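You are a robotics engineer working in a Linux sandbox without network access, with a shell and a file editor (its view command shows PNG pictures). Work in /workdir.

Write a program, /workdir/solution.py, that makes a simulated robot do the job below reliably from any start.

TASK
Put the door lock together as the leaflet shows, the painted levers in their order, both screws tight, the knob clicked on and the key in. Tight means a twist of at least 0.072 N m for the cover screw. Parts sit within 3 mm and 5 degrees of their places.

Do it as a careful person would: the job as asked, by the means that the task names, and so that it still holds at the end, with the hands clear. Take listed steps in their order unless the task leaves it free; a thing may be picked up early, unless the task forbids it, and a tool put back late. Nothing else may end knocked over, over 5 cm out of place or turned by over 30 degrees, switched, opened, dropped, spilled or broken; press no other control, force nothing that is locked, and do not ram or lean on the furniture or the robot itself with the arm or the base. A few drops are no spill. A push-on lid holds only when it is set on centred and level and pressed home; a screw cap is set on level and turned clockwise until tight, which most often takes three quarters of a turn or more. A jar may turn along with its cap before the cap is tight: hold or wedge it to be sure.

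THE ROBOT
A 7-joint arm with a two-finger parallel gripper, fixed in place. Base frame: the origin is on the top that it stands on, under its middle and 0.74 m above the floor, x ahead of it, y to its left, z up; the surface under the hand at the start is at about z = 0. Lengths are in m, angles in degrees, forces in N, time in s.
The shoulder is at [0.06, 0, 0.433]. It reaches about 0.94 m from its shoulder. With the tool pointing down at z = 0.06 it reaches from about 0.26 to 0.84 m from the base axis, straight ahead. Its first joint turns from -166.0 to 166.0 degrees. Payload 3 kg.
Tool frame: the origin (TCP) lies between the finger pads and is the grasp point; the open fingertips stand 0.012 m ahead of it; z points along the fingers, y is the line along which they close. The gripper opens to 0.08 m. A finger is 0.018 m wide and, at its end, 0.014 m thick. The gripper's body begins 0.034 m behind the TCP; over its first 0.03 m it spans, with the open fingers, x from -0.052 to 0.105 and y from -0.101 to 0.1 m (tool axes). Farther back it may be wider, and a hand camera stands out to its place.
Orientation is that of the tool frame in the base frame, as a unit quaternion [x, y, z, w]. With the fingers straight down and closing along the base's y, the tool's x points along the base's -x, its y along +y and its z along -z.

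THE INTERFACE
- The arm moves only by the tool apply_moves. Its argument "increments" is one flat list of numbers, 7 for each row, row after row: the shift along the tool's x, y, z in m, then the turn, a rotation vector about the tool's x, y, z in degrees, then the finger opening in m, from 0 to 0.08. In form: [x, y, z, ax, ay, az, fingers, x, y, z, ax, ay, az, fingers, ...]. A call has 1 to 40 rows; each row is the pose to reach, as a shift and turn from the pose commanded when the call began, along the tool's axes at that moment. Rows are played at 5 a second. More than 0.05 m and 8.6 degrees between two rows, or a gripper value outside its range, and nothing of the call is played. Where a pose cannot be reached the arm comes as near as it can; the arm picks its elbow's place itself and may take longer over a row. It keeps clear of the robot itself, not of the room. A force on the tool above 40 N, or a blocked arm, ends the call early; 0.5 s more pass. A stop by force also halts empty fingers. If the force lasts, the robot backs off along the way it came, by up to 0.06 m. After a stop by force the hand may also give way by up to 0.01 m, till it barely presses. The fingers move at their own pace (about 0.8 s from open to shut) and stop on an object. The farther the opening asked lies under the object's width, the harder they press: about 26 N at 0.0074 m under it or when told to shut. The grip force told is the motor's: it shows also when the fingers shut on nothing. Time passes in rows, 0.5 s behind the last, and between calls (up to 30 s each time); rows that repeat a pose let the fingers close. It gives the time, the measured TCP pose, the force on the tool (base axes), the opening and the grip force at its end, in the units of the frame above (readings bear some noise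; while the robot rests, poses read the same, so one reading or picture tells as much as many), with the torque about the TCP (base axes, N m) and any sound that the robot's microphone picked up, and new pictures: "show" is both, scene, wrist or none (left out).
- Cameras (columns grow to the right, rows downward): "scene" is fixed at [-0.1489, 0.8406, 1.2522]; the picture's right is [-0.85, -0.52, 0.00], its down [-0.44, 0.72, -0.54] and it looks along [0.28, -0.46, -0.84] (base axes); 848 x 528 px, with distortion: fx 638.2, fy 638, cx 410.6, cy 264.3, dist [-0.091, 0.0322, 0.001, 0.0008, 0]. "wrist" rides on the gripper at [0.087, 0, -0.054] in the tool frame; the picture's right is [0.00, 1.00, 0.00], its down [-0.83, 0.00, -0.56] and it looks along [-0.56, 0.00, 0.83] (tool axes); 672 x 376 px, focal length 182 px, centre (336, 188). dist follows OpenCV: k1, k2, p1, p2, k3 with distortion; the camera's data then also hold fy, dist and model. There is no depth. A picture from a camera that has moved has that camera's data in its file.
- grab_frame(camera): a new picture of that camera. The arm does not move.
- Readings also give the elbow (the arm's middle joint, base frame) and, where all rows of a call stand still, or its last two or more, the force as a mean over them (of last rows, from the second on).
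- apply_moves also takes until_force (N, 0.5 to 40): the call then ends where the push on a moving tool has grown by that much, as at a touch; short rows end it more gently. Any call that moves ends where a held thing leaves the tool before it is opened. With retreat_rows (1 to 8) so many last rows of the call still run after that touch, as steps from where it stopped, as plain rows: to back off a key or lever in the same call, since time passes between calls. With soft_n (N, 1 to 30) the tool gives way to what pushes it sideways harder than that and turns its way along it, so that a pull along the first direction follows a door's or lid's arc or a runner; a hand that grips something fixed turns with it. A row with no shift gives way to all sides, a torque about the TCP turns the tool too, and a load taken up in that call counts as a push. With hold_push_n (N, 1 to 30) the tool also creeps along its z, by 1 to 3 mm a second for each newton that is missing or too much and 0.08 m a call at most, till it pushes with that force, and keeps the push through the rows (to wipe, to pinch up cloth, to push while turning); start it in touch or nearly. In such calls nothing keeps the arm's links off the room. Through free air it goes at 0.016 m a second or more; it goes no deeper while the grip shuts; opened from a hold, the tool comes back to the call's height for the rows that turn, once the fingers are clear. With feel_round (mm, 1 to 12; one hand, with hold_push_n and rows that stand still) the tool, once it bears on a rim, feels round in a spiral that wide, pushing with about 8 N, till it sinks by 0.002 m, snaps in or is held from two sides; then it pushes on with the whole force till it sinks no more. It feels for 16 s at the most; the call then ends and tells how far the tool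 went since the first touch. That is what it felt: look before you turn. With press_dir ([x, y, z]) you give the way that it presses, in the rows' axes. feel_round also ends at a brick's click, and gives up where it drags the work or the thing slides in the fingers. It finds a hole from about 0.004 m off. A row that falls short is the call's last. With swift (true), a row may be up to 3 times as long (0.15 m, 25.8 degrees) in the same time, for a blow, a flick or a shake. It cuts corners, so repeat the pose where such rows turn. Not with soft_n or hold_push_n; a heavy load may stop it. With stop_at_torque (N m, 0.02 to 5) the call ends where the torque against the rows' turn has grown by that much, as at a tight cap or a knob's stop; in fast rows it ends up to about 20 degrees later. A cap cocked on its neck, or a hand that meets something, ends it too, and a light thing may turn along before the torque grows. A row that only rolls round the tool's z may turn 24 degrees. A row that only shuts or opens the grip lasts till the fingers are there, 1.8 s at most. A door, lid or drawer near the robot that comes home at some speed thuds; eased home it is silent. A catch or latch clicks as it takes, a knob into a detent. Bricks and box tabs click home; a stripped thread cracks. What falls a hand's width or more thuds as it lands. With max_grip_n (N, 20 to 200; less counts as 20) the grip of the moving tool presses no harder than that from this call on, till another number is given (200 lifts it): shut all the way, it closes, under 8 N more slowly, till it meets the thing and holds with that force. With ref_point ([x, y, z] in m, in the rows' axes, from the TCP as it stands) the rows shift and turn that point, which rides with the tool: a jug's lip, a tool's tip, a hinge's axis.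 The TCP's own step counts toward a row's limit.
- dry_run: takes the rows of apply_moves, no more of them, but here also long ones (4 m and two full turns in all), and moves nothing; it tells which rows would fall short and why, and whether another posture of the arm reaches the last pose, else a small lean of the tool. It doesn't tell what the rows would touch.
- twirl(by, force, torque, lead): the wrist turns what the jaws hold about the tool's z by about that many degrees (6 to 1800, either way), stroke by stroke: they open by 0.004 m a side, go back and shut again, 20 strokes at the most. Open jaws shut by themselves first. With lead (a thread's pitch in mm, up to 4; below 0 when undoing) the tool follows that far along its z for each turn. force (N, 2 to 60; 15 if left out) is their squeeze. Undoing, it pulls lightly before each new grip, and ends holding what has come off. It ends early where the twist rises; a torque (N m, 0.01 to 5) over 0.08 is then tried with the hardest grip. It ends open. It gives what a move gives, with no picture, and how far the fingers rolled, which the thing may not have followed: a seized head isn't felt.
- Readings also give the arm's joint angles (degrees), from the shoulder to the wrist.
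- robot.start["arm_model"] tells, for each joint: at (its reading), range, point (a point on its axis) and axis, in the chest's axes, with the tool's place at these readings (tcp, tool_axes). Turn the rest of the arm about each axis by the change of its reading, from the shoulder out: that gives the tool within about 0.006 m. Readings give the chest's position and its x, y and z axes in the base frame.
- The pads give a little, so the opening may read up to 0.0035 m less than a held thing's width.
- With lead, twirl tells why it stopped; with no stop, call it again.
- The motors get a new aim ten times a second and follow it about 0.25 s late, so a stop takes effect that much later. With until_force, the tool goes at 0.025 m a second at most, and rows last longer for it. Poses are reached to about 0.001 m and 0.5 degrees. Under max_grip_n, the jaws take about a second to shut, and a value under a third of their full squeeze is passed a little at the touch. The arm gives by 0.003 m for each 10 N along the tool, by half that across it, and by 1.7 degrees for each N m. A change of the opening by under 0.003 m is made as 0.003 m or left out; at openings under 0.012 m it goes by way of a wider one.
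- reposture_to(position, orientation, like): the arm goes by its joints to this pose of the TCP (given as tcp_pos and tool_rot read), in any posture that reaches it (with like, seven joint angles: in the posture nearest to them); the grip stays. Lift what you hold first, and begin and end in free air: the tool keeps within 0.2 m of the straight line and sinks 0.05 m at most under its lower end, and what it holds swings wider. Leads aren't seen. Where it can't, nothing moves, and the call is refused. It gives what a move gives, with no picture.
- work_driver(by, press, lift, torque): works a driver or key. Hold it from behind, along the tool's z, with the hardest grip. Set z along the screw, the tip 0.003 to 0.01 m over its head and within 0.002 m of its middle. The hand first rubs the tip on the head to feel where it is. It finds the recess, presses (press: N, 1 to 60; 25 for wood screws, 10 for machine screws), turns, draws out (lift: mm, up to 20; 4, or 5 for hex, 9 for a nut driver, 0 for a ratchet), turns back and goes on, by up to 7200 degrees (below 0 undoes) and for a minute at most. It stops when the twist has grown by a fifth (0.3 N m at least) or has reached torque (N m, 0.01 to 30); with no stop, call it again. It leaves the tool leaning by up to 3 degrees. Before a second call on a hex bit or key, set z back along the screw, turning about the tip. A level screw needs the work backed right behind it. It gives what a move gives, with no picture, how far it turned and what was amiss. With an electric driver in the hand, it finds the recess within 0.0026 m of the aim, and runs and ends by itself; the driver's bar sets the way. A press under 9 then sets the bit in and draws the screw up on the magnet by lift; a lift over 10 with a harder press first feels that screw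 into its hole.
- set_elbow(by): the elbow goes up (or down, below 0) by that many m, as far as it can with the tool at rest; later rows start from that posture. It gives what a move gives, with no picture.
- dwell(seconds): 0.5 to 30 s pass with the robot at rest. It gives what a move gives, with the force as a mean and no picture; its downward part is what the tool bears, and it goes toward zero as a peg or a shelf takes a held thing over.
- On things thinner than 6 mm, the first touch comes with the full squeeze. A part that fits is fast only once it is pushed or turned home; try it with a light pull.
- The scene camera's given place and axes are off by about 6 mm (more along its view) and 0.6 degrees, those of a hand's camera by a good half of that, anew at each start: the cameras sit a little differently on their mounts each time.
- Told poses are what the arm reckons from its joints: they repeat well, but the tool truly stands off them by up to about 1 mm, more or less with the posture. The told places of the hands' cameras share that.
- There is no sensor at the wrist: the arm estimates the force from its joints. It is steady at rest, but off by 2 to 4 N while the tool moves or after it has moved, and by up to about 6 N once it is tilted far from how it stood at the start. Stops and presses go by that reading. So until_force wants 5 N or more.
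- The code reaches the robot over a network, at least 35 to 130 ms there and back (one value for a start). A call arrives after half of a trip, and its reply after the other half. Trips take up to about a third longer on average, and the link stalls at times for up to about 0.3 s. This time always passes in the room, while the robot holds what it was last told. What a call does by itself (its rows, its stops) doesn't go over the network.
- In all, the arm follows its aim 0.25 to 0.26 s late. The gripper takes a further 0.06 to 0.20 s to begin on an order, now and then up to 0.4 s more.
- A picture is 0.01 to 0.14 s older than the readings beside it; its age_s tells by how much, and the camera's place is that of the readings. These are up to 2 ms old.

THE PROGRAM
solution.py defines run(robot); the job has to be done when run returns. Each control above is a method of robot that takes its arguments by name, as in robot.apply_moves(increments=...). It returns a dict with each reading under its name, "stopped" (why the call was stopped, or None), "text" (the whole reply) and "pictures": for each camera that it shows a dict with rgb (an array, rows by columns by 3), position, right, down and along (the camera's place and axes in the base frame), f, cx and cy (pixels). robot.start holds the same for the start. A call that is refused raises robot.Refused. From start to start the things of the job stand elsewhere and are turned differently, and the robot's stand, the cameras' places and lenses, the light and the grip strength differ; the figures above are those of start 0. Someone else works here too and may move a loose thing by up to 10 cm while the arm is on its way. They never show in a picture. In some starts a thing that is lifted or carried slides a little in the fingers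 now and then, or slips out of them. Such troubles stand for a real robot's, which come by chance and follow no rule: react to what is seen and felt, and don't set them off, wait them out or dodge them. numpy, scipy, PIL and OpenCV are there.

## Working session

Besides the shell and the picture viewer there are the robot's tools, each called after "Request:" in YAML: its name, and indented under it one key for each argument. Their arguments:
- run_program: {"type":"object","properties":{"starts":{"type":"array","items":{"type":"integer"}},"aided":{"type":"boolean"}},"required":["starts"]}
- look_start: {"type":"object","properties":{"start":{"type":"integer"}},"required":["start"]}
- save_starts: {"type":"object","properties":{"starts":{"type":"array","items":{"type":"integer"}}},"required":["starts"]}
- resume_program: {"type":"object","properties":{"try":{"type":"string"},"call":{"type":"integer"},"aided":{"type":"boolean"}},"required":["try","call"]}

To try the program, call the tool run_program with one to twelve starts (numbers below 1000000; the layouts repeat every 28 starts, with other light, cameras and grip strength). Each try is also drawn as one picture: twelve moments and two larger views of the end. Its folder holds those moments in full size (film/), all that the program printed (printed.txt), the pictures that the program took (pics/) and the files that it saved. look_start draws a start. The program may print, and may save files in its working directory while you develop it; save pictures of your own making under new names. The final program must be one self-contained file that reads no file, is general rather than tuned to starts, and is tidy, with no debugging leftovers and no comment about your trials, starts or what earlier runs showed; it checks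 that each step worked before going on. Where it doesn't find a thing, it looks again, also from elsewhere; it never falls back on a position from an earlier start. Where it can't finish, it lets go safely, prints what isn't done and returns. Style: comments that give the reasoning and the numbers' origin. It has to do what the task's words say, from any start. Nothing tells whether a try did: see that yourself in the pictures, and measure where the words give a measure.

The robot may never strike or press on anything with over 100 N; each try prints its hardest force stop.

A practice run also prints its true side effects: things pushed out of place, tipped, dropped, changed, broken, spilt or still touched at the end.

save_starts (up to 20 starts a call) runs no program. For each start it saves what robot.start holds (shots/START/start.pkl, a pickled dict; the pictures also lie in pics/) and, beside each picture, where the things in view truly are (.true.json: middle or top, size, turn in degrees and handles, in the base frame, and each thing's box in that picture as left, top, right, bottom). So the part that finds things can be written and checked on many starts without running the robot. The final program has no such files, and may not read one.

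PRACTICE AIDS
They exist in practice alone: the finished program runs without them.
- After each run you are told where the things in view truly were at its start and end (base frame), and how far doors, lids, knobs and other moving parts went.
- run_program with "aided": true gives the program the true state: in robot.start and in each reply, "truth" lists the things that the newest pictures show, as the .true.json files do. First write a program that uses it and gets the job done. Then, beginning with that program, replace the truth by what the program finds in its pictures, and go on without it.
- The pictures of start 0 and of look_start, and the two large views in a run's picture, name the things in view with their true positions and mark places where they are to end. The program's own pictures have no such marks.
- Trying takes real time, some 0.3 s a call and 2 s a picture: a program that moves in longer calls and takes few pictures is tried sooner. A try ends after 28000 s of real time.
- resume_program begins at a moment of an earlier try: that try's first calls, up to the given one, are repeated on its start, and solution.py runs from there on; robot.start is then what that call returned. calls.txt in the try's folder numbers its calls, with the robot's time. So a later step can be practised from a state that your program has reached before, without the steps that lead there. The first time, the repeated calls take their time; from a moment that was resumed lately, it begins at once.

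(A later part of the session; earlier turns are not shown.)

```bash
cd /workdir; wc -l src/*.py; ls dev; cat src/i_steps.py src/j_plans.py
```

```text
   167 src/a_geometry.py
   182 src/b_kinematics.py
   189 src/c_shapes.py
    85 src/d_parts.py
   166 src/e_view.py
   135 src/f_arm.py
   278 src/g_search.py
   218 src/h_bench.py
    62 src/i_steps.py
   235 src/j_plans.py
   217 src/k_hand.py
   185 src/l_job.py
  2119 total
__pycache__
base0.py
calib0.pkl
calib0.py
calib1.pkl
cam.py
collect_main.py
ed.py
exp1.py
exp2.py
exp3.py
exp_lib.py
fit1.py
fit2.py
go_on.py
kin.py
ld.py
lg.py
lv.py
meas.py
mf.py
mfx.py
mk.sh
mkposes.py
modelfit.py
mount14.pkl
nb.py
nc.py
pk.py
poses
rf.py
sheet.py
sm.py
smoke.py
st.py
sv.py
t.py
t2.py
t3.py
tp.py
view0.py
# ----------------------------------------------------------------------------
# The leaflet's steps (mm). A pinch is a point between two opposite faces, the
# direction across them, their distance, and how far under the point the
# fingertips reach; its cost ranks it among the others.
# ----------------------------------------------------------------------------

Pinch = namedtuple('Pinch', 'point across width depth cost')

# seat: the part's pose in the case's frame. hover: the height over it at which the part still clears all.
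# drop: the height from which it may be let go where the fingers do not fit in any deeper.
# facing: the side of the part that the hand camera should see. aside: where, from its seat, it is let go.
# slack: how far short it may stop and yet be past the rims that could hold it up.
Step = namedtuple('Step', 'seat hover drop pinches facing aside slack', defaults=[np.zeros(3), at(), 1.8])

ANY_WAY = rot(2, np.arange(0, 180, 15)) @ Y


def pinches(points, directions, width, depths, cost=0):
    """Every combination; later points and depths are worse."""
    return [Pinch(np.array(point) * MM, across, width * MM, depth * MM, cost + 2 * i + 6 * k)
            for i, point in enumerate(points) for across in directions for k, depth in enumerate(depths)]


def lever_step(number, name):
    """The levers lie 2.55 mm apart on the pivot's collar; they are held across the belly, near their centre."""
    low, high = THINGS[name].low[1] / MM, THINGS[name].high[1] / MM
    height = 29.4 + 2.55 * number
    return Step(at(*PIVOT, height), RIM + 4 - height, 3,
                pinches([(x, (low + high) / 2, 1.2) for x in (38, 35, 42, 50, 58)], [Y], high - low, [3.2, 1.1]),
                -X, slack=2.8)


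LEVERS = [colour + ' lever' for colour in ('red', 'blue', 'yellow', 'green', 'orange')]
SCREW_PINCHES = pinches([(0, 0, 13.5)], ANY_WAY, 8.6, [3, 1.5]) + pinches([(0, 0, 8)], [Z], 16, [1.5], 10)
STEPS = {
    'follower': Step(at(*SPINDLE_AXIS, FLOOR), 7, 0, pinches([(0, 0, 12.5)], ANY_WAY, 20, [4])
                     + pinches([(0, 0, 20.5)], ANY_WAY, 13.6, [3], 10), Y),
    'deadbolt': Step(at(32, -14, FLOOR), 24, 9, pinches([(44.5, 0, 11)], [X], 35.3, [5, 2])
                     + pinches([(34, 0, 11), (42, 0, 11)], [Y], 29.6, [5, 2])
                     + pinches([(16, 0, 1.6), (-20, 0, 1.6), (-50, 0, 1.6)], [Y], 19.6, [1.5], 30)),
    **{name: lever_step(number, name) for number, name in enumerate(LEVERS)},
    'snib': Step(at(32, 64.5, FLOOR), 24, 9, pinches([(0, 10.5, 13), (0, 7.3, 13)], [X], 28, [5, 2])
                 + pinches([(0, 0, 10)], [Y], 24.6, [4, 2])),
    # A finger just fails to fit between the spring and the wall; 3 mm farther in, the spring rolls into its groove.
    'spring': Step(at(-23, 42.2, 31.6), 24, 18, pinches([(x, 0, 0) for x in (0, 8, -8, 14, -14)], [Y], 13.2, [3.5, 2])
                   + pinches([(0, 0, 0)], [X], 35, [3.5], 15), aside=at(-0.8, -3), slack=6),
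    'latch bolt': Step(at(47, 40, FLOOR), 24, 9, pinches([(2.8, 2, 9), (-10, 2, 9), (-25, 2, 9)], [Y], 8, [4, 2])
                       + pinches([(22, -2, 12)], [Y], 20, [4, 2], 10)),
    'cover': Step(at(0, 0, RIM), 6, 0, pinches([(-29, -27, 7.5)], [Y], 12, [4])
                  + pinches([(-37.65, -27, 7.5)], [X], 39.1, [4], 25)),
    # Unscrewed, a screw stands on the start of its thread, 4.5 mm short of home.
    **{name: Step(at(*post, 40.5), 11, 2, SCREW_PINCHES) for name, post in zip(SCREWS, POSTS)},
    'keep': Step(at(100.8, 0, FLOOR), 25, 9, pinches([(0, y, 21) for y in (0, 20, -20, 45, -45)], [X], 30.8, [4, 2])),
    'key': Step(at(*KEY_AXIS, FLOOR), 33, 0, pinches([(0, 0, 57)], [X], 4.4, [7, 3])
                + pinches([(0, 0, 59.7)], [Y], 26, [6, 2], 15), -Y),
    'spindle': Step(at(*SPINDLE_AXIS, FLOOR), 27, 0, pinches([(0, 0, 46)], [X, Y], 8, [8, 3.5])
                    + pinches([(0, 0, 10)], [X, Y], 8, [3.5], 6)),
    'rose': Step(at(*SPINDLE_AXIS, 48), 37, 3, pinches([(0, 0, 4.5)], ANY_WAY, 40, [3])),
    'knob': Step(at(*SPINDLE_AXIS, 58), 27, 0, pinches([(0, 0, 35)], [Y], 33, [8, 4])
                 + pinches([(0, 0, 35)], rot(2, [-12, 12]) @ Y, 34.5, [8, 4], 12)
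                 + pinches([(0, 0, 36)], [X], 54, [8, 4], 15) + pinches([(0, 0, 14)], ANY_WAY, 22, [5], 25)),
}
# ----------------------------------------------------------------------------
# Planning how to take a part up and set it down
# ----------------------------------------------------------------------------

# path: the tool's poses from the part out to free air. posture: the arm's at the path's far end.
Taking = namedtuple('Taking', 'cost path posture width opening in_the_way')
Place = namedtuple('Place', 'cost T drop in_lock')
Setting = namedtuple('Setting', 'cost place drop posture')


def hand_room(tools, opening, blocks, half_width=9):
    """The least distance from the fingers, or 2 mm short of that from the hand's body, to the blocks."""
    skin = finger_skin(round(opening, 4), half_width)
    return np.minimum(gap(carry(tools, skin[:, :3]), skin[:, 3], blocks, 3 * MM),
                      gap(carry(tools, PALM_SPHERES[:, :3]), PALM_SPHERES[:, 3], blocks, 5 * MM) - 2 * MM)


def leaning(R, pitch, depth):
    """The tool pitched about its y, and set so that the fingertips' lower corners are a depth past the origin."""
    inset = depth / (np.cos(np.radians(pitch)) + abs(np.sin(np.radians(pitch))))
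    return pose(R=R @ rot(1, pitch)) @ pose([np.sign(pitch) * (9 * MM - inset), 0, inset - FINGERTIP])


def grasps(name, T):
    """(cost, tool pose, width) for each pinch, either way round and at several pitches."""
    step = STEPS[name]
    downs = [-T[:3, 2]] * int(tilt_of(T) < 50) + [-Z] * int(tilt_of(T) > 8)
    for pinch, side, down in product(step.pinches, (1, -1), downs):
        y = side * T[:3, :3] @ pinch.across
        if abs(y[2]) < 0.6:
            x = unit(np.cross(y, down))
            for pitch in (0, 15, -15, -25, 30, 38, 45, 60):
                tool = pose(spot(T, pinch.point)) @ leaning(np.c_[x, y, np.cross(x, y)], pitch, pinch.depth)
                # A thin part is held by the corners of the pads alone if the hand leans.
                lean = (180 - tilt_of(inv(T) @ tool)) * (1.5 if name in LEVERS + ['cover'] else 0.4)
                yield pinch.cost + lean - 4 * tool[:3, 0] @ T[:3, :3] @ step.facing, tool, pinch.width


def cheapest(plans, count):
    """The best of the first few plans, which come roughly in order of cost."""
    return min(islice(filter(None, plans), count), key=first, default=None)


class Planner:
    """Plans for one part, among the other things as they lie now."""

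    def __init__(self, bench, name):
        self.bench, self.arm, self.name, self.thing = bench, bench.arm, name, THINGS[name]
        self.T, self.blocks = bench.guesses[name], bench.blocks(name) + STAND
        self.outline = self.thing.samples[0][:150]
        movable = [other for other in bench.loose() if other not in (name, 'key', 'spindle')]
        self.neighbours = {other: THINGS[other].blocks(bench.poses[other]) for other in movable}
        self.fixed = bench.blocks(name, *movable) + STAND

        # Is something tall near enough to be in the way of the hand's body, and which way leads away from it?
        self.middle, ways = bench.middle(name), rot(2, np.arange(0, 360, 10)) @ X
        self.tall, over = [b for b in self.fixed if b.bounds[5] > 0.09], self.middle * [1, 1, 0] + 0.085 * Z
        self.cramped = gap(over[None], 0, self.tall, 1) < 0.14 or length((over - SHOULDER)[:2]) > 0.73
        self.out = ways[sum(gap((over + far * ways)[:, None], 0, self.tall, 1) for far in (0.03, 0.06, 0.1)).argmax()]

    def next_move(self, failures, clearing):
        """The plan that gets the part farthest: into the lock, else to a free place, else dragged into the open.

        Gives the plan and the places that it is meant for.
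        """
        aims = [self.free_places(clearing or self.cramped)]
        aims = aims if clearing else [self.seats()] + aims
        best, best_cost = (None, None), np.inf
        for shifting, (detour, places) in product((False, True), enumerate(aims)):
            plan = best_cost > 45 * detour + 30 * shifting + 10 and self.taking(places, failures, shifting)
            if plan and plan.cost + 45 * detour < best_cost:
                best, best_cost = (plan, places), plan.cost + 45 * detour
        plan = best_cost > 60 and self.cramped and self.dragging(failures)
        return (plan, None) if plan and plan.cost + (50 if self.thing.radius > 0.04 else 120) < best_cost else best

    def lying_on(self):
        """The parts that lifting this one would lift too."""
        found, heights = [], np.array([2, 3.5, 5, 7, 9, 12, 15, 20])
        for other, blocks in self.neighbours.items():
            thing, T = THINGS[other], self.bench.poses[other]
            rising = gap(carry(raised(self.T, heights), self.thing.inner[:200]), 0, blocks, MM)
            sinking = gap(carry(raised(T, -heights), thing.inner[:200]), 0, self.thing.blocks(self.T), MM)
            if min(rising.min(), sinking.min()) < -0.9 * MM:
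                found.append(other)
        return sorted(found, key=lambda other: -self.bench.middle(other)[2])

    def seats(self):
        step = STEPS[self.name]
        return [Place(0, T, step.drop, True) for T in self.bench.poses['case'] @ step.seat @ step.aside @ self.thing.twins]

    def free_places(self, any_way_up):
        """Places on the bare bench within easy reach.

        A part that lies on its side may be let go leaning by 18 degrees; it falls the rest of the way.
        """
        bench, thing = self.bench, self.thing
        points = spread_over(bench.workplace(180), 0.02)
        room = gap(points[:, None], 0, self.blocks[1:], 0.2) - thing.radius
        depth, reach = carry(inv(bench.frame()), points)[:, 1], length((points - SHOULDER)[:, :2])
        cost = (20 * length(points - self.middle) + 300 * np.maximum(0.08 - room, 0)
                + 200 * np.maximum(np.abs(reach - 0.52) - 0.13, 0) + 500 * np.maximum(-0.46 - depth, 0))
        cost[(room < 0.02) | (depth < thing.radius - 0.54) | (np.abs(reach - 0.52) > 0.23)] = np.inf
        stances = [(0, UPRIGHT)]
        if tilt_of(self.T) > 50:
            stances.append((10, turn(18 * unit(np.cross(self.T[2, :3], Z)))))
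            stances += [(40, self.T[:3, :3])] if any_way_up else []
        places = []
        for _ in range(3):
            best = cost.argmin()
            for (extra, R), yaw in product(stances, range(0, 360, 45) if np.isfinite(cost[best]) else []):
                T = pose(points[best], rot(2, yaw) @ R) @ pose(-thing.middle)
                places.append(Place(0.3 * cost[best] + extra, raised(T, -thing.foot(T) / MM), 6, False))
            cost[length(points - points[best]) < 0.1] = np.inf
        return places

    def setting(self, grip, width, places):
        """How to bring the part to one of the places; grip is the tool's pose in the part's frame."""

        def plan(place):
            tool, drops = place.T @ grip, np.arange(0, place.drop + 0.1, 0.5)
            top = max(88 - self.thing.foot(place.T) / MM, STEPS[self.name].hover + 25)
            if hand_room(raised(tool, np.linspace(place.drop, top, 6)), width + 2 * MM, self.blocks).min() < -0.2 * MM:
                return None
            drop = drops[(hand_room(raised(tool, drops), width + 2 * MM, self.blocks) >= -0.2 * MM).argmax()]
            posture = self.arm.posture_for(raised(tool, np.linspace(drop, top, 3)), self.blocks)
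            return posture and Setting(place.cost + 1.5 * drop + 0.04 * posture[1], place, drop, posture[0])

        turning = length(turn_of(inv(self.arm.T) @ [place.T for place in places] @ grip)) if places else []
        options = [(place.cost + angle / 100, place.T @ grip, place) for place, angle in zip(places, turning)]
        return cheapest((plan(place) for _, _, place in self.ranked(options, [], self.blocks)), 8)

    def clear_path(self, path, opening, blocks):
        """Whether the hand gets through with the part. What the part touches now is its support."""
        tools = along(path, 12 * MM)
        if hand_room(tools, opening, blocks, 10).min() < 0:
            return False
        points = carry(tools @ inv(path[0]) @ self.T, self.outline)
        apart = [b for b in nearby(blocks, points.reshape(-1, 3), 0) if gap(points[0], 0, [b]) > 0]
        return gap(points + 2 * MM * Z, 0, apart).min() > -MM and gap(points, 0, STAND[:1]).min() > 4 * MM

    def to_free_air(self, tool):
        return raised(tool, max(112 - tool[2, 3] / MM, 15))

    def taking(self, places, failures, shifting):
        """A grasp that also suits one of the places. With shifting, other parts may be in its way."""
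        blocks, out = nearby(self.fixed if shifting else self.blocks, self.middle[None], 0.4), self.out
        tight = blocks + self.thing.blocks(self.T)

        def plan(cost, tool, width):
            if hand_room(tool, width + 1.5 * MM, tight, 9.7) < 0:
                return None
            spare = next((s for s in (14, 9, 5) if hand_room(tool, width + (s + 1.5) * MM, tight, 9.7) >= 0), None)
            if spare is None:
                return None
            opening, up = width + spare * MM, unit(Z - tool[:3, 1] * tool[2, 1])
            for detour, way in enumerate((40 * up, -70 * tool[:3, 2], 70 * out + 12 * Z, 150 * out + 20 * Z)):
                path = [tool, pose(way * MM) @ tool, self.to_free_air(pose(way * MM) @ tool)]
                if abs(way @ tool[:3, 1]) > 3:
                    # The fingers have to be off the part before the hand goes sideways.
                    path = [tool, *(pose(14 * MM * up) @ np.array(path))]
                if self.clear_path(path, opening, blocks):
                    posture = self.arm.posture_for(along(path, 0.04), self.fixed)
                    setting = posture and self.setting(inv(self.T) @ tool, width, places)
                    if not setting:
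                        return None
                    others = [other for other, own in self.neighbours.items() if shifting and not (
                        self.clear_path(path, opening + 1.5 * MM, own) and hand_room(tool, width, own) > 0)]
                    cost += (14 - spare) ** 2 / 6 + 5 * detour + 0.04 * posture[1] + setting.cost + 30 * len(others)
                    return Taking(cost, path, posture[0], width, opening, others)
            return None

        return cheapest((plan(*grasp) for grasp in self.ranked(grasps(self.name, self.T), failures, tight)), 6)

    def ranked(self, options, failures, blocks):
        """The options (cost, tool pose, ...) that leave room for the hand's body; those like earlier failures last."""
        options = list(options)
        tools = np.array([option[1] for option in options]).reshape(-1, 4, 4)
        room = gap(carry(tools, PALM_SPHERES[:, :3]), PALM_SPHERES[:, 3], blocks, 5 * MM)
        extra = 15 - gap(carry(tools, PALM_SPHERES[:, :3]), PALM_SPHERES[:, 3], STAND, 15 * MM) / MM
        for failure in failures:
            way = inv(failure) @ tools
            extra += 40 * (length(way[:, :3, 3]) < 15 * MM) * np.maximum(1 - length(turn_of(way)) / 40, 0)
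        return sorted(((option[0] + more, *option[1:]) for option, more, free in zip(options, extra, room > 2 * MM)
                       if free), key=first)

    def slides(self):
        """(cost, shift, parts in the way) of the level shifts after which the part is easiest to grasp."""
        shifts = np.array([rot(2, angle) @ X * far * MM for angle in range(0, 360, 10) for far in range(0, 261, 20)])
        tools = pose(shifts)[:, None] @ [tool for _, tool, _ in sorted(grasps(self.name, self.T), key=first)[:2]]
        # Here the plate counts as a wall, so that it also matters how far the hand would reach into it.
        walls = self.tall + [block(STAND[0].T, *np.outer([-1, 1], STAND[0].half / MM + 500 * Z))]
        room = gap(carry(tools, PALM_SPHERES[:, :3]), PALM_SPHERES[:, 3], walls, 15 * MM).max(1)
        reach = length((tools[:, 0, :3, 3] - SHOULDER)[:, :2])
        costs = (15 * MM - room + np.maximum(reach - 0.73, 0) + np.maximum(0.24 - reach, 0) + 0.1 * length(shifts)) / MM
        points = carry(raised(self.T, 2), self.outline)
        costs[carry(inv(self.bench.frame()) @ pose(shifts), points)[..., 1].min(1) < -0.56] = np.inf

        def met(blocks, margin):
            now = gap(points, 0, blocks)
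            hit = gap(points + shifts[:, None], 0, blocks) < min(margin, now - 0.5 * MM)
            return np.maximum.accumulate(hit.reshape(36, -1), 1).ravel()

        costs[met(self.fixed[1:], 6 * MM) | (costs > costs[0] - 8)] = np.inf
        hits = {other: met(blocks, 22 * MM if self.name in LEVERS else 4 * MM) for other, blocks in self.neighbours.items()}
        costs = 0.5 * costs + 12 * sum(hits.values())
        return [(costs[i], shifts[i], [other for other in hits if hits[other][i]])
                for i in np.argsort(costs)[:25] if np.isfinite(costs[i])]

    def dragging(self, failures):
        """A way to press the shut fingertips on a part that the hand cannot get round, and draw it into the open."""
        thing, fixed, slides = self.thing, nearby(self.fixed, self.middle[None], 0.5), self.slides()
        points = carry(self.T, thing.top(SIDES[(SIDES @ self.T[2, :3]).argmax()], self.bench.rng))

        def plan(cost, tool):
            if hand_room(raised(tool, 1), 0, self.blocks + thing.blocks(self.T)) < 0:
                return None
            # The hand comes in along its fingers, and leaves the same way.
            back = -(20 + 60 * abs(tool[2, 0])) * MM * tool[:3, 2]
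            for extra, shift, others in slides:
                path = [pose(way) @ tool for way in (shift + back, shift, np.zeros(3), back)]
                path = [self.to_free_air(path[0]), *path, self.to_free_air(path[-1])]
                posture = (hand_room(along(path, 12 * MM), 0, fixed).min() >= 0
                           and self.arm.posture_for(along(path, 0.04), self.fixed))
                if posture:
                    # Pulled from ahead of its centre, the part follows straight; from elsewhere it swings round.
                    lever = (spot(tool, FINGERTIP * Z) - spot(self.T, thing.centre)) * [1, 1, 0]
                    swing = (length(lever) - lever @ unit(shift)) / MM
                    return Taking(cost + extra + 0.2 * swing + 0.04 * posture[1], path, posture[0], 0, 0, others)
            return None

        options = ((0.15 * length(point - spot(self.T, thing.centre)) / MM + 0.15 * abs(pitch),
                    pose(point) @ leaning(rot(2, yaw) @ FINGERS_DOWN, pitch, 0))
                   for point in points for yaw in range(0, 360, 20) for pitch in (0, -20, 30, 42))
        return cheapest((plan(*option) for option in self.ranked(options, failures, fixed)[:600]
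                         if len(postures(option[1]))), 12)
```

```bash
cd /workdir; cat src/k_hand.py src/l_job.py
```

```text
# ----------------------------------------------------------------------------
# Handling one part: taking, carrying, fitting, dragging
# ----------------------------------------------------------------------------

# The parts have 0.3 to 0.7 mm of play. One that does not go in is tried again so far off (mm along
# the tool's x and y); mostly along x, which the slanting camera tells worst.
PECKS = ((0, 0), (0.8, 0), (-0.8, 0), (0, 0.8), (0, -0.8), (1.6, 0), (-1.6, 0))

# These go into a hole, or over a pin, of something fixed, so the arm can feel for it.
FELT_IN = ('key', 'spindle', 'rose', 'knob')


class Hand:
    def __init__(self, bench):
        self.bench, self.arm = bench, bench.arm
        self.name, self.hold, self.width, self.plainness = None, None, 0, 0
        self.way_out, self.failures = [], []

    def enter(self, posture, path, opening=None):
        """Go to the outer end of a path, if the controller will follow it in from there."""
        self.arm.travel(posture, self.bench.air_blocks())
        if opening is not None:
            self.arm.set_fingers(opening)
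        if not self.arm.can_follow(path[::-1]):
            raise NoWay('the arm would come too near its own body')

    def leave(self):
        """Back out to free air, the first stretch slowly."""
        way, self.way_out = self.way_out, []
        for number, T in enumerate(way):
            self.arm.line(T, 0.03 if number else 8 * MM)
            if self.arm.stopped and not self.holding():
                self.arm.line(T)

    def holding(self):
        """The opening reads up to 3.5 mm under a held part's width. A lost part is next sought under the hand."""
        if self.name and self.arm.width < max(self.width - 5 * MM, 1.2 * MM):
            T = self.arm.T @ self.hold
            self.bench.guesses[self.name] = raised(T, FLOOR + 5 - THINGS[self.name].foot(T) / MM)
            self.name, self.arm.load = None, np.zeros((0, 4))
        return self.name is not None

    def check_hold(self):
        if not self.holding():
            raise Setback('the part slipped out of the fingers')

    def set_hold(self, T):
        self.hold = inv(self.arm.T) @ T
        self.arm.load = np.c_[carry(self.hold, THINGS[self.name].samples[0][:60]), np.full(60, 2 * MM)]

    def take(self, name, plan):
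        arm, bench, thing = self.arm, self.bench, THINGS[name]
        T, others = bench.poses[name], bench.others(name)
        grip = inv(T) @ plan.path[0]
        doubted = any(length((failure - plan.path[0])[:3, 3]) < 15 * MM for failure in self.failures)
        self.failures.append(plan.path[0])
        self.enter(plan.posture, plan.path, plan.opening)
        self.way_out = plan.path[1:]
        for corner in plan.path[-2:0:-1]:
            arm.move(corner)

        # A last look from this posture takes out the arm's own error, and shows if the part has been moved meanwhile.
        view = arm.look()
        T, found = fit(thing, T, [view], [1.5, 1.5, 0.2, 0.1, 0.1, 0.01 if thing.spins == 2 else 2], None, others, 3)
        trace('standoff', name, found, T)
        if found < 0.22 and not doubted:
            raise Setback(f'the {name} is no longer where it was')

        # Where the fingertips have to go right down to what the part lies on, they feel for it.
        tool = T @ grip
        deeper = 2 * (hand_room(raised(tool, -0.8), plan.opening, bench.blocks(name)) < 0)
        arm.feel(between(tool, arm.aim, [0.15])[0], 8, 4 * MM) or arm.feel(raised(tool, -deeper))
        trace('down', name, six(inv(tool) @ arm.T), deeper, bool(arm.stopped))
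        if length((arm.T - tool)[:3, 3]) > 2.8 * MM:
            raise Setback(f'the fingers met something beside the {name}')
        arm.play([arm.aim] * 6, 0, max_grip_n=60)
        view = arm.look()
        trace('shut', name, arm.width / MM, plan.width / MM, arm.reply['grip_force'])
        if not max(plan.width - 4.5 * MM, 1.5 * MM) < arm.width < plan.width + 2.5 * MM:
            arm.set_fingers(plan.opening)
            raise Setback(f'the fingers did not shut on the {name}')

        # The pads have centred and squared the part; its height is still that of its support.
        T = pose(view.tool[:3, 1] * (inv(tool) @ view.tool)[1, 3]) @ T
        T, self.plainness = fit(thing, T, [view], [1.5, 1.5, 0.1, 0.5, 0.5, 0.01 if thing.spins == 2 else 3], None, others, 3)
        trace('held', name, self.plainness, T)
        self.name, self.width = name, max(arm.width, plan.width - MM)
        self.set_hold(T)
        bench.forget(name)
        self.failures.pop()
        self.way_out = [pose((corner - plan.path[0])[:3, 3]) @ arm.aim for corner in plan.path[1:]]
        self.leave()
        self.check_hold()

    def watch(self):
        """Look at the part in the fingers, where it may have slid; gives the picture."""
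        view = self.arm.look()
        self.check_hold()
        thing, T, y = THINGS[self.name], view.tool @ self.hold, view.tool[:3, 1]
        # One picture cannot tell a shift along the sight line. A part slides downward between
        # the pads and pivots on them, so every change is put down to those two motions.
        x = unit(np.cross(Z, y))
        frame = pose(spot(view.tool, 8 * MM * Z), np.c_[x, y, np.cross(x, y)])
        twist, swing = 0.01 if thing.spins == 2 else 1, thing.radius / (4 * MM)
        found = fit(thing, T, [view], [0.05, 0.3, 0.6, 0.2, 0.5, twist], frame, reach=2.5)[::-1]
        first_found = found[0]  # trace
        if found[0] < 0.85 * self.plainness:
            slides = grid([0], [0], np.arange(-3, 14, 1.5), [0], 3 * np.arange(-(swing // 3), swing // 3 + 1), [0])
            shown, guesses = view.edge_points(thing, T)[::2], frame @ nudge(slides) @ inv(frame) @ T
            merits = [Match(view, thing, guess, shown, 2).weights.sum() for guess in guesses] if len(shown) else [0]
            slid = max((fit(thing, guess, [view], [0.15, 0.3, 1, 0.5, swing / 4, twist], frame, reach=3)[::-1]
                        for guess in guesses[np.argsort(merits)[-8:]]), key=first)
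            found = slid if slid[0] > found[0] + 0.1 else found
        self.plainness = max(self.plainness, found[0])
        trace('watch', self.name, first_found, found[0], six(inv(frame) @ found[1] @ inv(T) @ frame), found[1])
        self.set_hold(found[1])
        return view

    def let_go(self, T):
        """Open by 3 mm, which is all the room there is in the case, and note the part as lying at T."""
        name, arm = self.name, self.arm
        arm.set_fingers(self.width + 3.5 * MM)
        self.name, arm.load = None, np.zeros((0, 4))
        self.bench.note(name, T)

    def carry_to(self, setting):
        """Carry the part to the free air over a place; tells whether the arm found a way."""
        try:
            self.enter(setting.posture, [raised(setting.place.T @ inv(self.hold), setting.drop), tool_pose(setting.posture)])
        except NoWay:
            self.arm.refused.append(setting.posture)
            return False
        finally:
            self.check_hold()
        self.way_out = [self.arm.aim]
        return True

    def lay_down(self, setting):
        arm, place = self.arm, setting.place.T
        arm.move(raised(place @ inv(self.hold), 25))
        self.watch()
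        arm.feel(raised(place @ inv(self.hold), -3), step=2.5 * MM)
        self.check_hold()
        self.let_go(arm.T @ self.hold)
        arm.set_fingers(self.width + 12 * MM)
        self.leave()

    def sight(self, case):
        """Where the case is, as seen in the same picture as the held part."""
        view = self.watch()
        others = self.bench.others('case') + [(THINGS[self.name], view.tool @ self.hold)]
        case, found = fit(THINGS['case'], case, [view], [1, 1, 0.7, 0.02, 0.02, 0.3], None, others, 3)
        trace('sight', found, six(inv(self.bench.poses['case']) @ case))
        return case

    def insert(self, setting):
        """Lower the part into its seat and let go. Gives the case's pose as seen from there."""
        arm, bench, name = self.arm, self.bench, self.name
        thing, step, case = THINGS[name], STEPS[name], bench.poses['case']
        seat = inv(case) @ setting.place.T
        if name in SCREWS:
            # Halfway between the hole in the cover and that in the post.
            hole = spot(inv(case) @ bench.poses['cover'] @ inv(STEPS['cover'].seat), seat[:3, 3])
            seat = pose((hole - seat[:3, 3]) * [0.5, 0.5, 0]) @ seat

        def height():
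            """How far the part's highest-standing corner is from home."""
            return (carry(arm.T @ self.hold, thing.corners) - carry(case @ seat, thing.corners))[:, 2].max() / MM

        arm.move(raised(case @ seat @ inv(self.hold), step.hover + 16))
        case, fast = self.sight(case), name != 'knob'
        for peck in PECKS:
            drops = np.arange(0, step.drop + 1.1, 0.5)
            free = hand_room(raised(case @ seat @ inv(self.hold), drops), self.width, bench.blocks() + STAND) > -0.5 * MM
            if not free.any():
                raise Setback(f'the {name} has slid too far in the fingers')
            drop = max(drops[free.argmax()], 0)
            arm.move(raised(case @ seat @ inv(self.hold), step.hover), 5 * MM)
            case = self.sight(case)
            goal = pose(rot(2, yaw_of(arm.T)) @ [*peck, 0] * MM) @ case @ seat @ inv(self.hold)
            arm.move(raised(goal, step.hover), still=1)
            arm.feel(raised(goal, drop - 1.5))
            self.check_hold()
            trace('peck', name, peck, drop, height(), bool(arm.stopped), arm.T @ self.hold)
            # The knob is a push fit, which takes up to 24 N; it is on only once it has been heard to snap.
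            if name in FELT_IN and (height() > drop + step.slack or not fast):
                fast = fast or 'snap' in arm.heard()
                arm.press([arm.aim] * 5, 24 if name == 'knob' else 8, feel_round=3)
                fast = fast or 'snap' in arm.heard()
                arm.line(raised(goal, (arm.T - goal)[2, 3] / MM), MM)
                arm.feel(raised(goal, drop - 1.5))
                trace('felt', name, height(), fast, arm.T @ self.hold)
            self.watch()
            if fast and height() < max(drop, setting.drop) + step.slack:
                self.way_out = [raised(arm.T, 35), raised(arm.T, max(112 - arm.T[2, 3] / MM, 60))]
                self.let_go(case @ step.seat)
                return case
            arm.move(raised(arm.T, max(step.hover - (arm.T - goal)[2, 3] / MM, 0)), 5 * MM)
        raise Setback(f'the {name} would not go into its seat')

    def drag(self, name, plan):
        arm, bench = self.arm, self.bench
        above_end, behind_end, end, start, behind_start, above_start = plan.path
        self.failures.append(start)
        self.enter(plan.posture, plan.path, 0)
        self.way_out = [behind_start, above_start]
        arm.move(behind_start)
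        arm.feel(start @ pose(-4 * MM * Z), 8, 4 * MM) or arm.feel(raised(start, -4))
        trace('touch', name, six(inv(start) @ arm.T), bool(arm.stopped))
        if length((arm.T - start)[:3, 3]) > 4.5 * MM:
            raise Setback(f'the fingers met something on their way to the {name}')
        shift = end @ inv(start)
        arm.press([arm.aim] * 3 + list(along([arm.aim, shift @ arm.aim], 8 * MM)), 8)
        trace('dragged', name, six(inv(end) @ arm.T), arm.stopped, shift @ bench.poses[name])
        bench.note(name, pose((arm.T - start)[:3, 3] * [1, 1, 0]) @ bench.poses[name])
        self.way_out = [pose((corner - end)[:3, 3]) @ arm.T for corner in (behind_end, above_end)]
        self.leave()
# ----------------------------------------------------------------------------
# The job
# ----------------------------------------------------------------------------

class Job:
    def __init__(self, robot):
        self.arm = Arm(robot)
        self.bench = Bench(self.arm)
        self.hand = Hand(self.bench)
        self.tight = []

    def get_bearings(self):
        """Find the tall things from high above, calibrate the camera on the case, then look for the parts."""
        arm, bench = self.arm, self.bench
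        views = bench.ring_of_views()
        arm.mount = mount_from_pads(views)
        for view in views:
            view.remount(arm.mount)
        bench.wood = bench_hue(views)
        for _ in range(3):
            bench.weigh(views)
            if bench.find_fixtures():
                break
            known = 'case' in bench.poses and 'leaflet' in bench.poses
            views += bench.look_over(spread_over(bench.workplace(300), 0.06), 0.5, 2) if known else bench.ring_of_views()
        else:
            raise NotFound('the case and the things that stand round it were not all found')
        bench.unknown_height = 80
        rim = carry(bench.poses['case'], grid([-80, 0, 100], [-60, 0, 60], [RIM + 1]) * MM)
        arm.mount, case = calibrate(bench.look_over(rim, 0.22, 6, ['case']), arm.mount, bench.poses['case'])
        bench.note('case', THINGS['case'].levelled(case))
        bench.survey(bench.workplace(300))
        bench.unknown_height = 60
        trace('survey', six(case), {n[:6]: round(float(m), 2) for n, m in bench.merits.items()})

    def misfit(self, name, case):
        """How far a part is from its seat, as a share of what is allowed: 2 mm and 3.5 degrees.

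        The task allows 3 mm and 5 degrees. The cover has to be within 1 mm for the screws to pass.
        """
        thing = THINGS[name]
        offsets = inv(case @ STEPS[name].seat @ thing.twins) @ thing.upright_twin(self.bench.poses[name])
        if name == 'cover':
            holes = level(POSTS, 0) * MM
            return length((carry(offsets[0], holes) - holes) * [1, 1, 0.5]).max() / MM
        angle = tilt_of(offsets[0]) if thing.spins == 2 else length(turn_of(offsets)).min()
        return max(length(spot(offsets[0], thing.middle) - thing.middle) / (2 * MM), angle / 3.5)

    def check_seat(self, name, case):
        """On the way out, look from two places whether the part sits."""
        arm, bench, hand = self.arm, self.bench, self.hand
        arm.move(hand.way_out.pop(0), 8 * MM)
        views = [arm.look()]
        hand.leave()
        sidesteps = pose(rot(2, yaw_of(arm.T) + np.array([180, 130, 230, 90, 270])) @ X * 0.06) @ arm.aim
        for T in sidesteps[hand_room(sidesteps, arm.opening, bench.blocks() + STAND) > 2.9 * MM][:1]:
            arm.line(T)
        views.append(arm.look())
        twist = 0.01 if THINGS[name].spins == 2 else 3
        T, found = fit(THINGS[name], bench.poses[name], views, [1.5, 1.5, 0.5, 0.5, 0.5, twist], None, bench.others(name))
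        bench.note(name, bench.poses['case'] @ inv(case) @ T)
        trace('check', name, found, self.misfit(name, bench.poses['case']), six(inv(case @ STEPS[name].seat) @ T), T)
        return found > 0.25 and self.misfit(name, bench.poses['case']) < 1

    def advance(self, name, waiting=()):
        """One move toward having a part in the lock, or out of the way of those waiting. Tells whether it is in."""
        bench, hand = self.bench, self.hand
        bench.locate(name)
        if not waiting and self.misfit(name, bench.poses['case']) < 1.25:
            return True
        planner = Planner(bench, name)
        blockers = [other for other in planner.lying_on() if other not in waiting]
        if not blockers:
            plan, places = planner.next_move(hand.failures, bool(waiting))
            if plan is None:
                raise Setback(f'the hand cannot get at the {name}')
            trace('plan', name, plan.cost, plan.width / MM, plan.opening / MM, plan.in_the_way, places and places[0].in_lock, six(inv(planner.T) @ plan.path[0] @ pose(R=FINGERS_DOWN)))
            blockers = [other for other in plan.in_the_way if other not in waiting]
        if blockers:
            return self.advance(blockers[0], (*waiting, name))
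        if places is None:
            hand.drag(name, plan)
            return False
        hand.take(name, plan)
        hand.watch()
        for _ in range(3):
            setting = planner.setting(inv(hand.hold), hand.width, places)
            if setting and hand.carry_to(setting):
                if setting.place.in_lock:
                    return self.check_seat(name, hand.insert(setting))
                hand.lay_down(setting)
                return False
        raise Setback(f'the {name} cannot be set down as it is held')

    def free_hand(self):
        """After a setback: back out, and lay down on the bench whatever is still held."""
        hand = self.hand
        for _ in range(3):
            try:
                hand.leave()
                if not hand.holding():
                    self.arm.line(raised(self.arm.aim, max(112 - self.arm.T[2, 3] / MM, 0)))
                    return
                self.bench.guesses[hand.name] = self.arm.T @ hand.hold
                planner = Planner(self.bench, hand.name)
                setting = planner.setting(inv(hand.hold), hand.width, planner.free_places(True))
                if setting and hand.carry_to(setting):
                    hand.lay_down(setting)
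            except Setback as setback:
                print(f'While freeing the hand: {setback}.')
        if hand.holding():
            hand.way_out = [self.arm.aim]
            self.arm.feel(raised(self.arm.aim, -self.arm.aim[2, 3] / MM), step=4 * MM)
            hand.let_go(self.arm.T @ hand.hold)
            hand.leave()

    def persist(self, action, name, tries):
        """Repeat an action until it reports success."""
        setbacks = 0
        for _ in range(3 * tries):
            try:
                if action(name):
                    return
            except Setback as setback:
                print(f'{name}: {setback}.')
                self.free_hand()
                setbacks += 3 if isinstance(setback, NotFound) else 1
                if setbacks >= tries:
                    break
        raise Setback(f'no way on with the {name}')

    def tighten(self, name):
        """Turn a screw in by its head, to 0.1 N m (0.072 is asked). Its pitch is 0.8 mm."""
        arm, bench, hand = self.arm, self.bench, self.hand
        grip = at(z=12.5) @ pose(FINGERTIP * Z, FINGERS_DOWN)
        planner = Planner(bench, name)
        setting = planner.setting(grip, 20 * MM, planner.seats())
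        if setting is None:
            raise Setback(f'the hand cannot get at the {name}')
        tool = setting.place.T @ grip
        hand.enter(setting.posture, [tool, tool_pose(setting.posture)], 20 * MM)
        hand.way_out = [arm.aim]
        arm.move(raised(tool, 20))
        view = arm.look()
        case, _ = fit(THINGS['case'], bench.poses['case'], [view], [1, 1, 0.7, 0.02, 0.02, 0.3], None, bench.others('case'), 3)
        arm.feel(case @ inv(bench.poses['case']) @ tool, step=3 * MM)
        start = arm.T[2, 3]
        for _ in range(5):
            arm.note(arm.robot.twirl(by=1080, force=25, torque=0.1, lead=0.8))
            trace('twirl', name, arm.stopped, arm.reply.get('fingers rolled'), (start - arm.T[2, 3]) / MM)
            if arm.stopped:
                break
        tight = 'torque asked' in str(arm.stopped)
        arm.aim, arm.opening = arm.T, 20 * MM
        hand.way_out = [raised(arm.T, 20), raised(arm.T, 60)]
        hand.leave()
        if not tight:
            raise Setback(f'the {name} did not come tight')
        bench.note(name, raised(setting.place.T, -4.5))
        return True

    def assemble(self):
        self.get_bearings()
        for name in STEPS:
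            self.hand.failures = []
            self.persist(self.advance, name, 5)
            self.bench.fitted.append(name)
            trace('FITTED', name)
            # The cover would turn along with a single screw, so both go in before either is tightened.
            for screw in SCREWS if name == SCREWS[-1] else ():
                self.persist(self.tighten, screw, 2)
                self.tight.append(screw)


def run(robot):
    job = Job(robot)
    try:
        job.assemble()
    except (Setback, robot.Refused) as setback:
        job.free_hand()
        left = [f'fit the {name}' for name in STEPS if name not in job.bench.fitted]
        left += [f'tighten the {name}' for name in SCREWS if name not in job.tight]
        print(f'Stopped: {setback}. Not done: {", ".join(left)}.')
    else:
        print('The lock is put together.')
```

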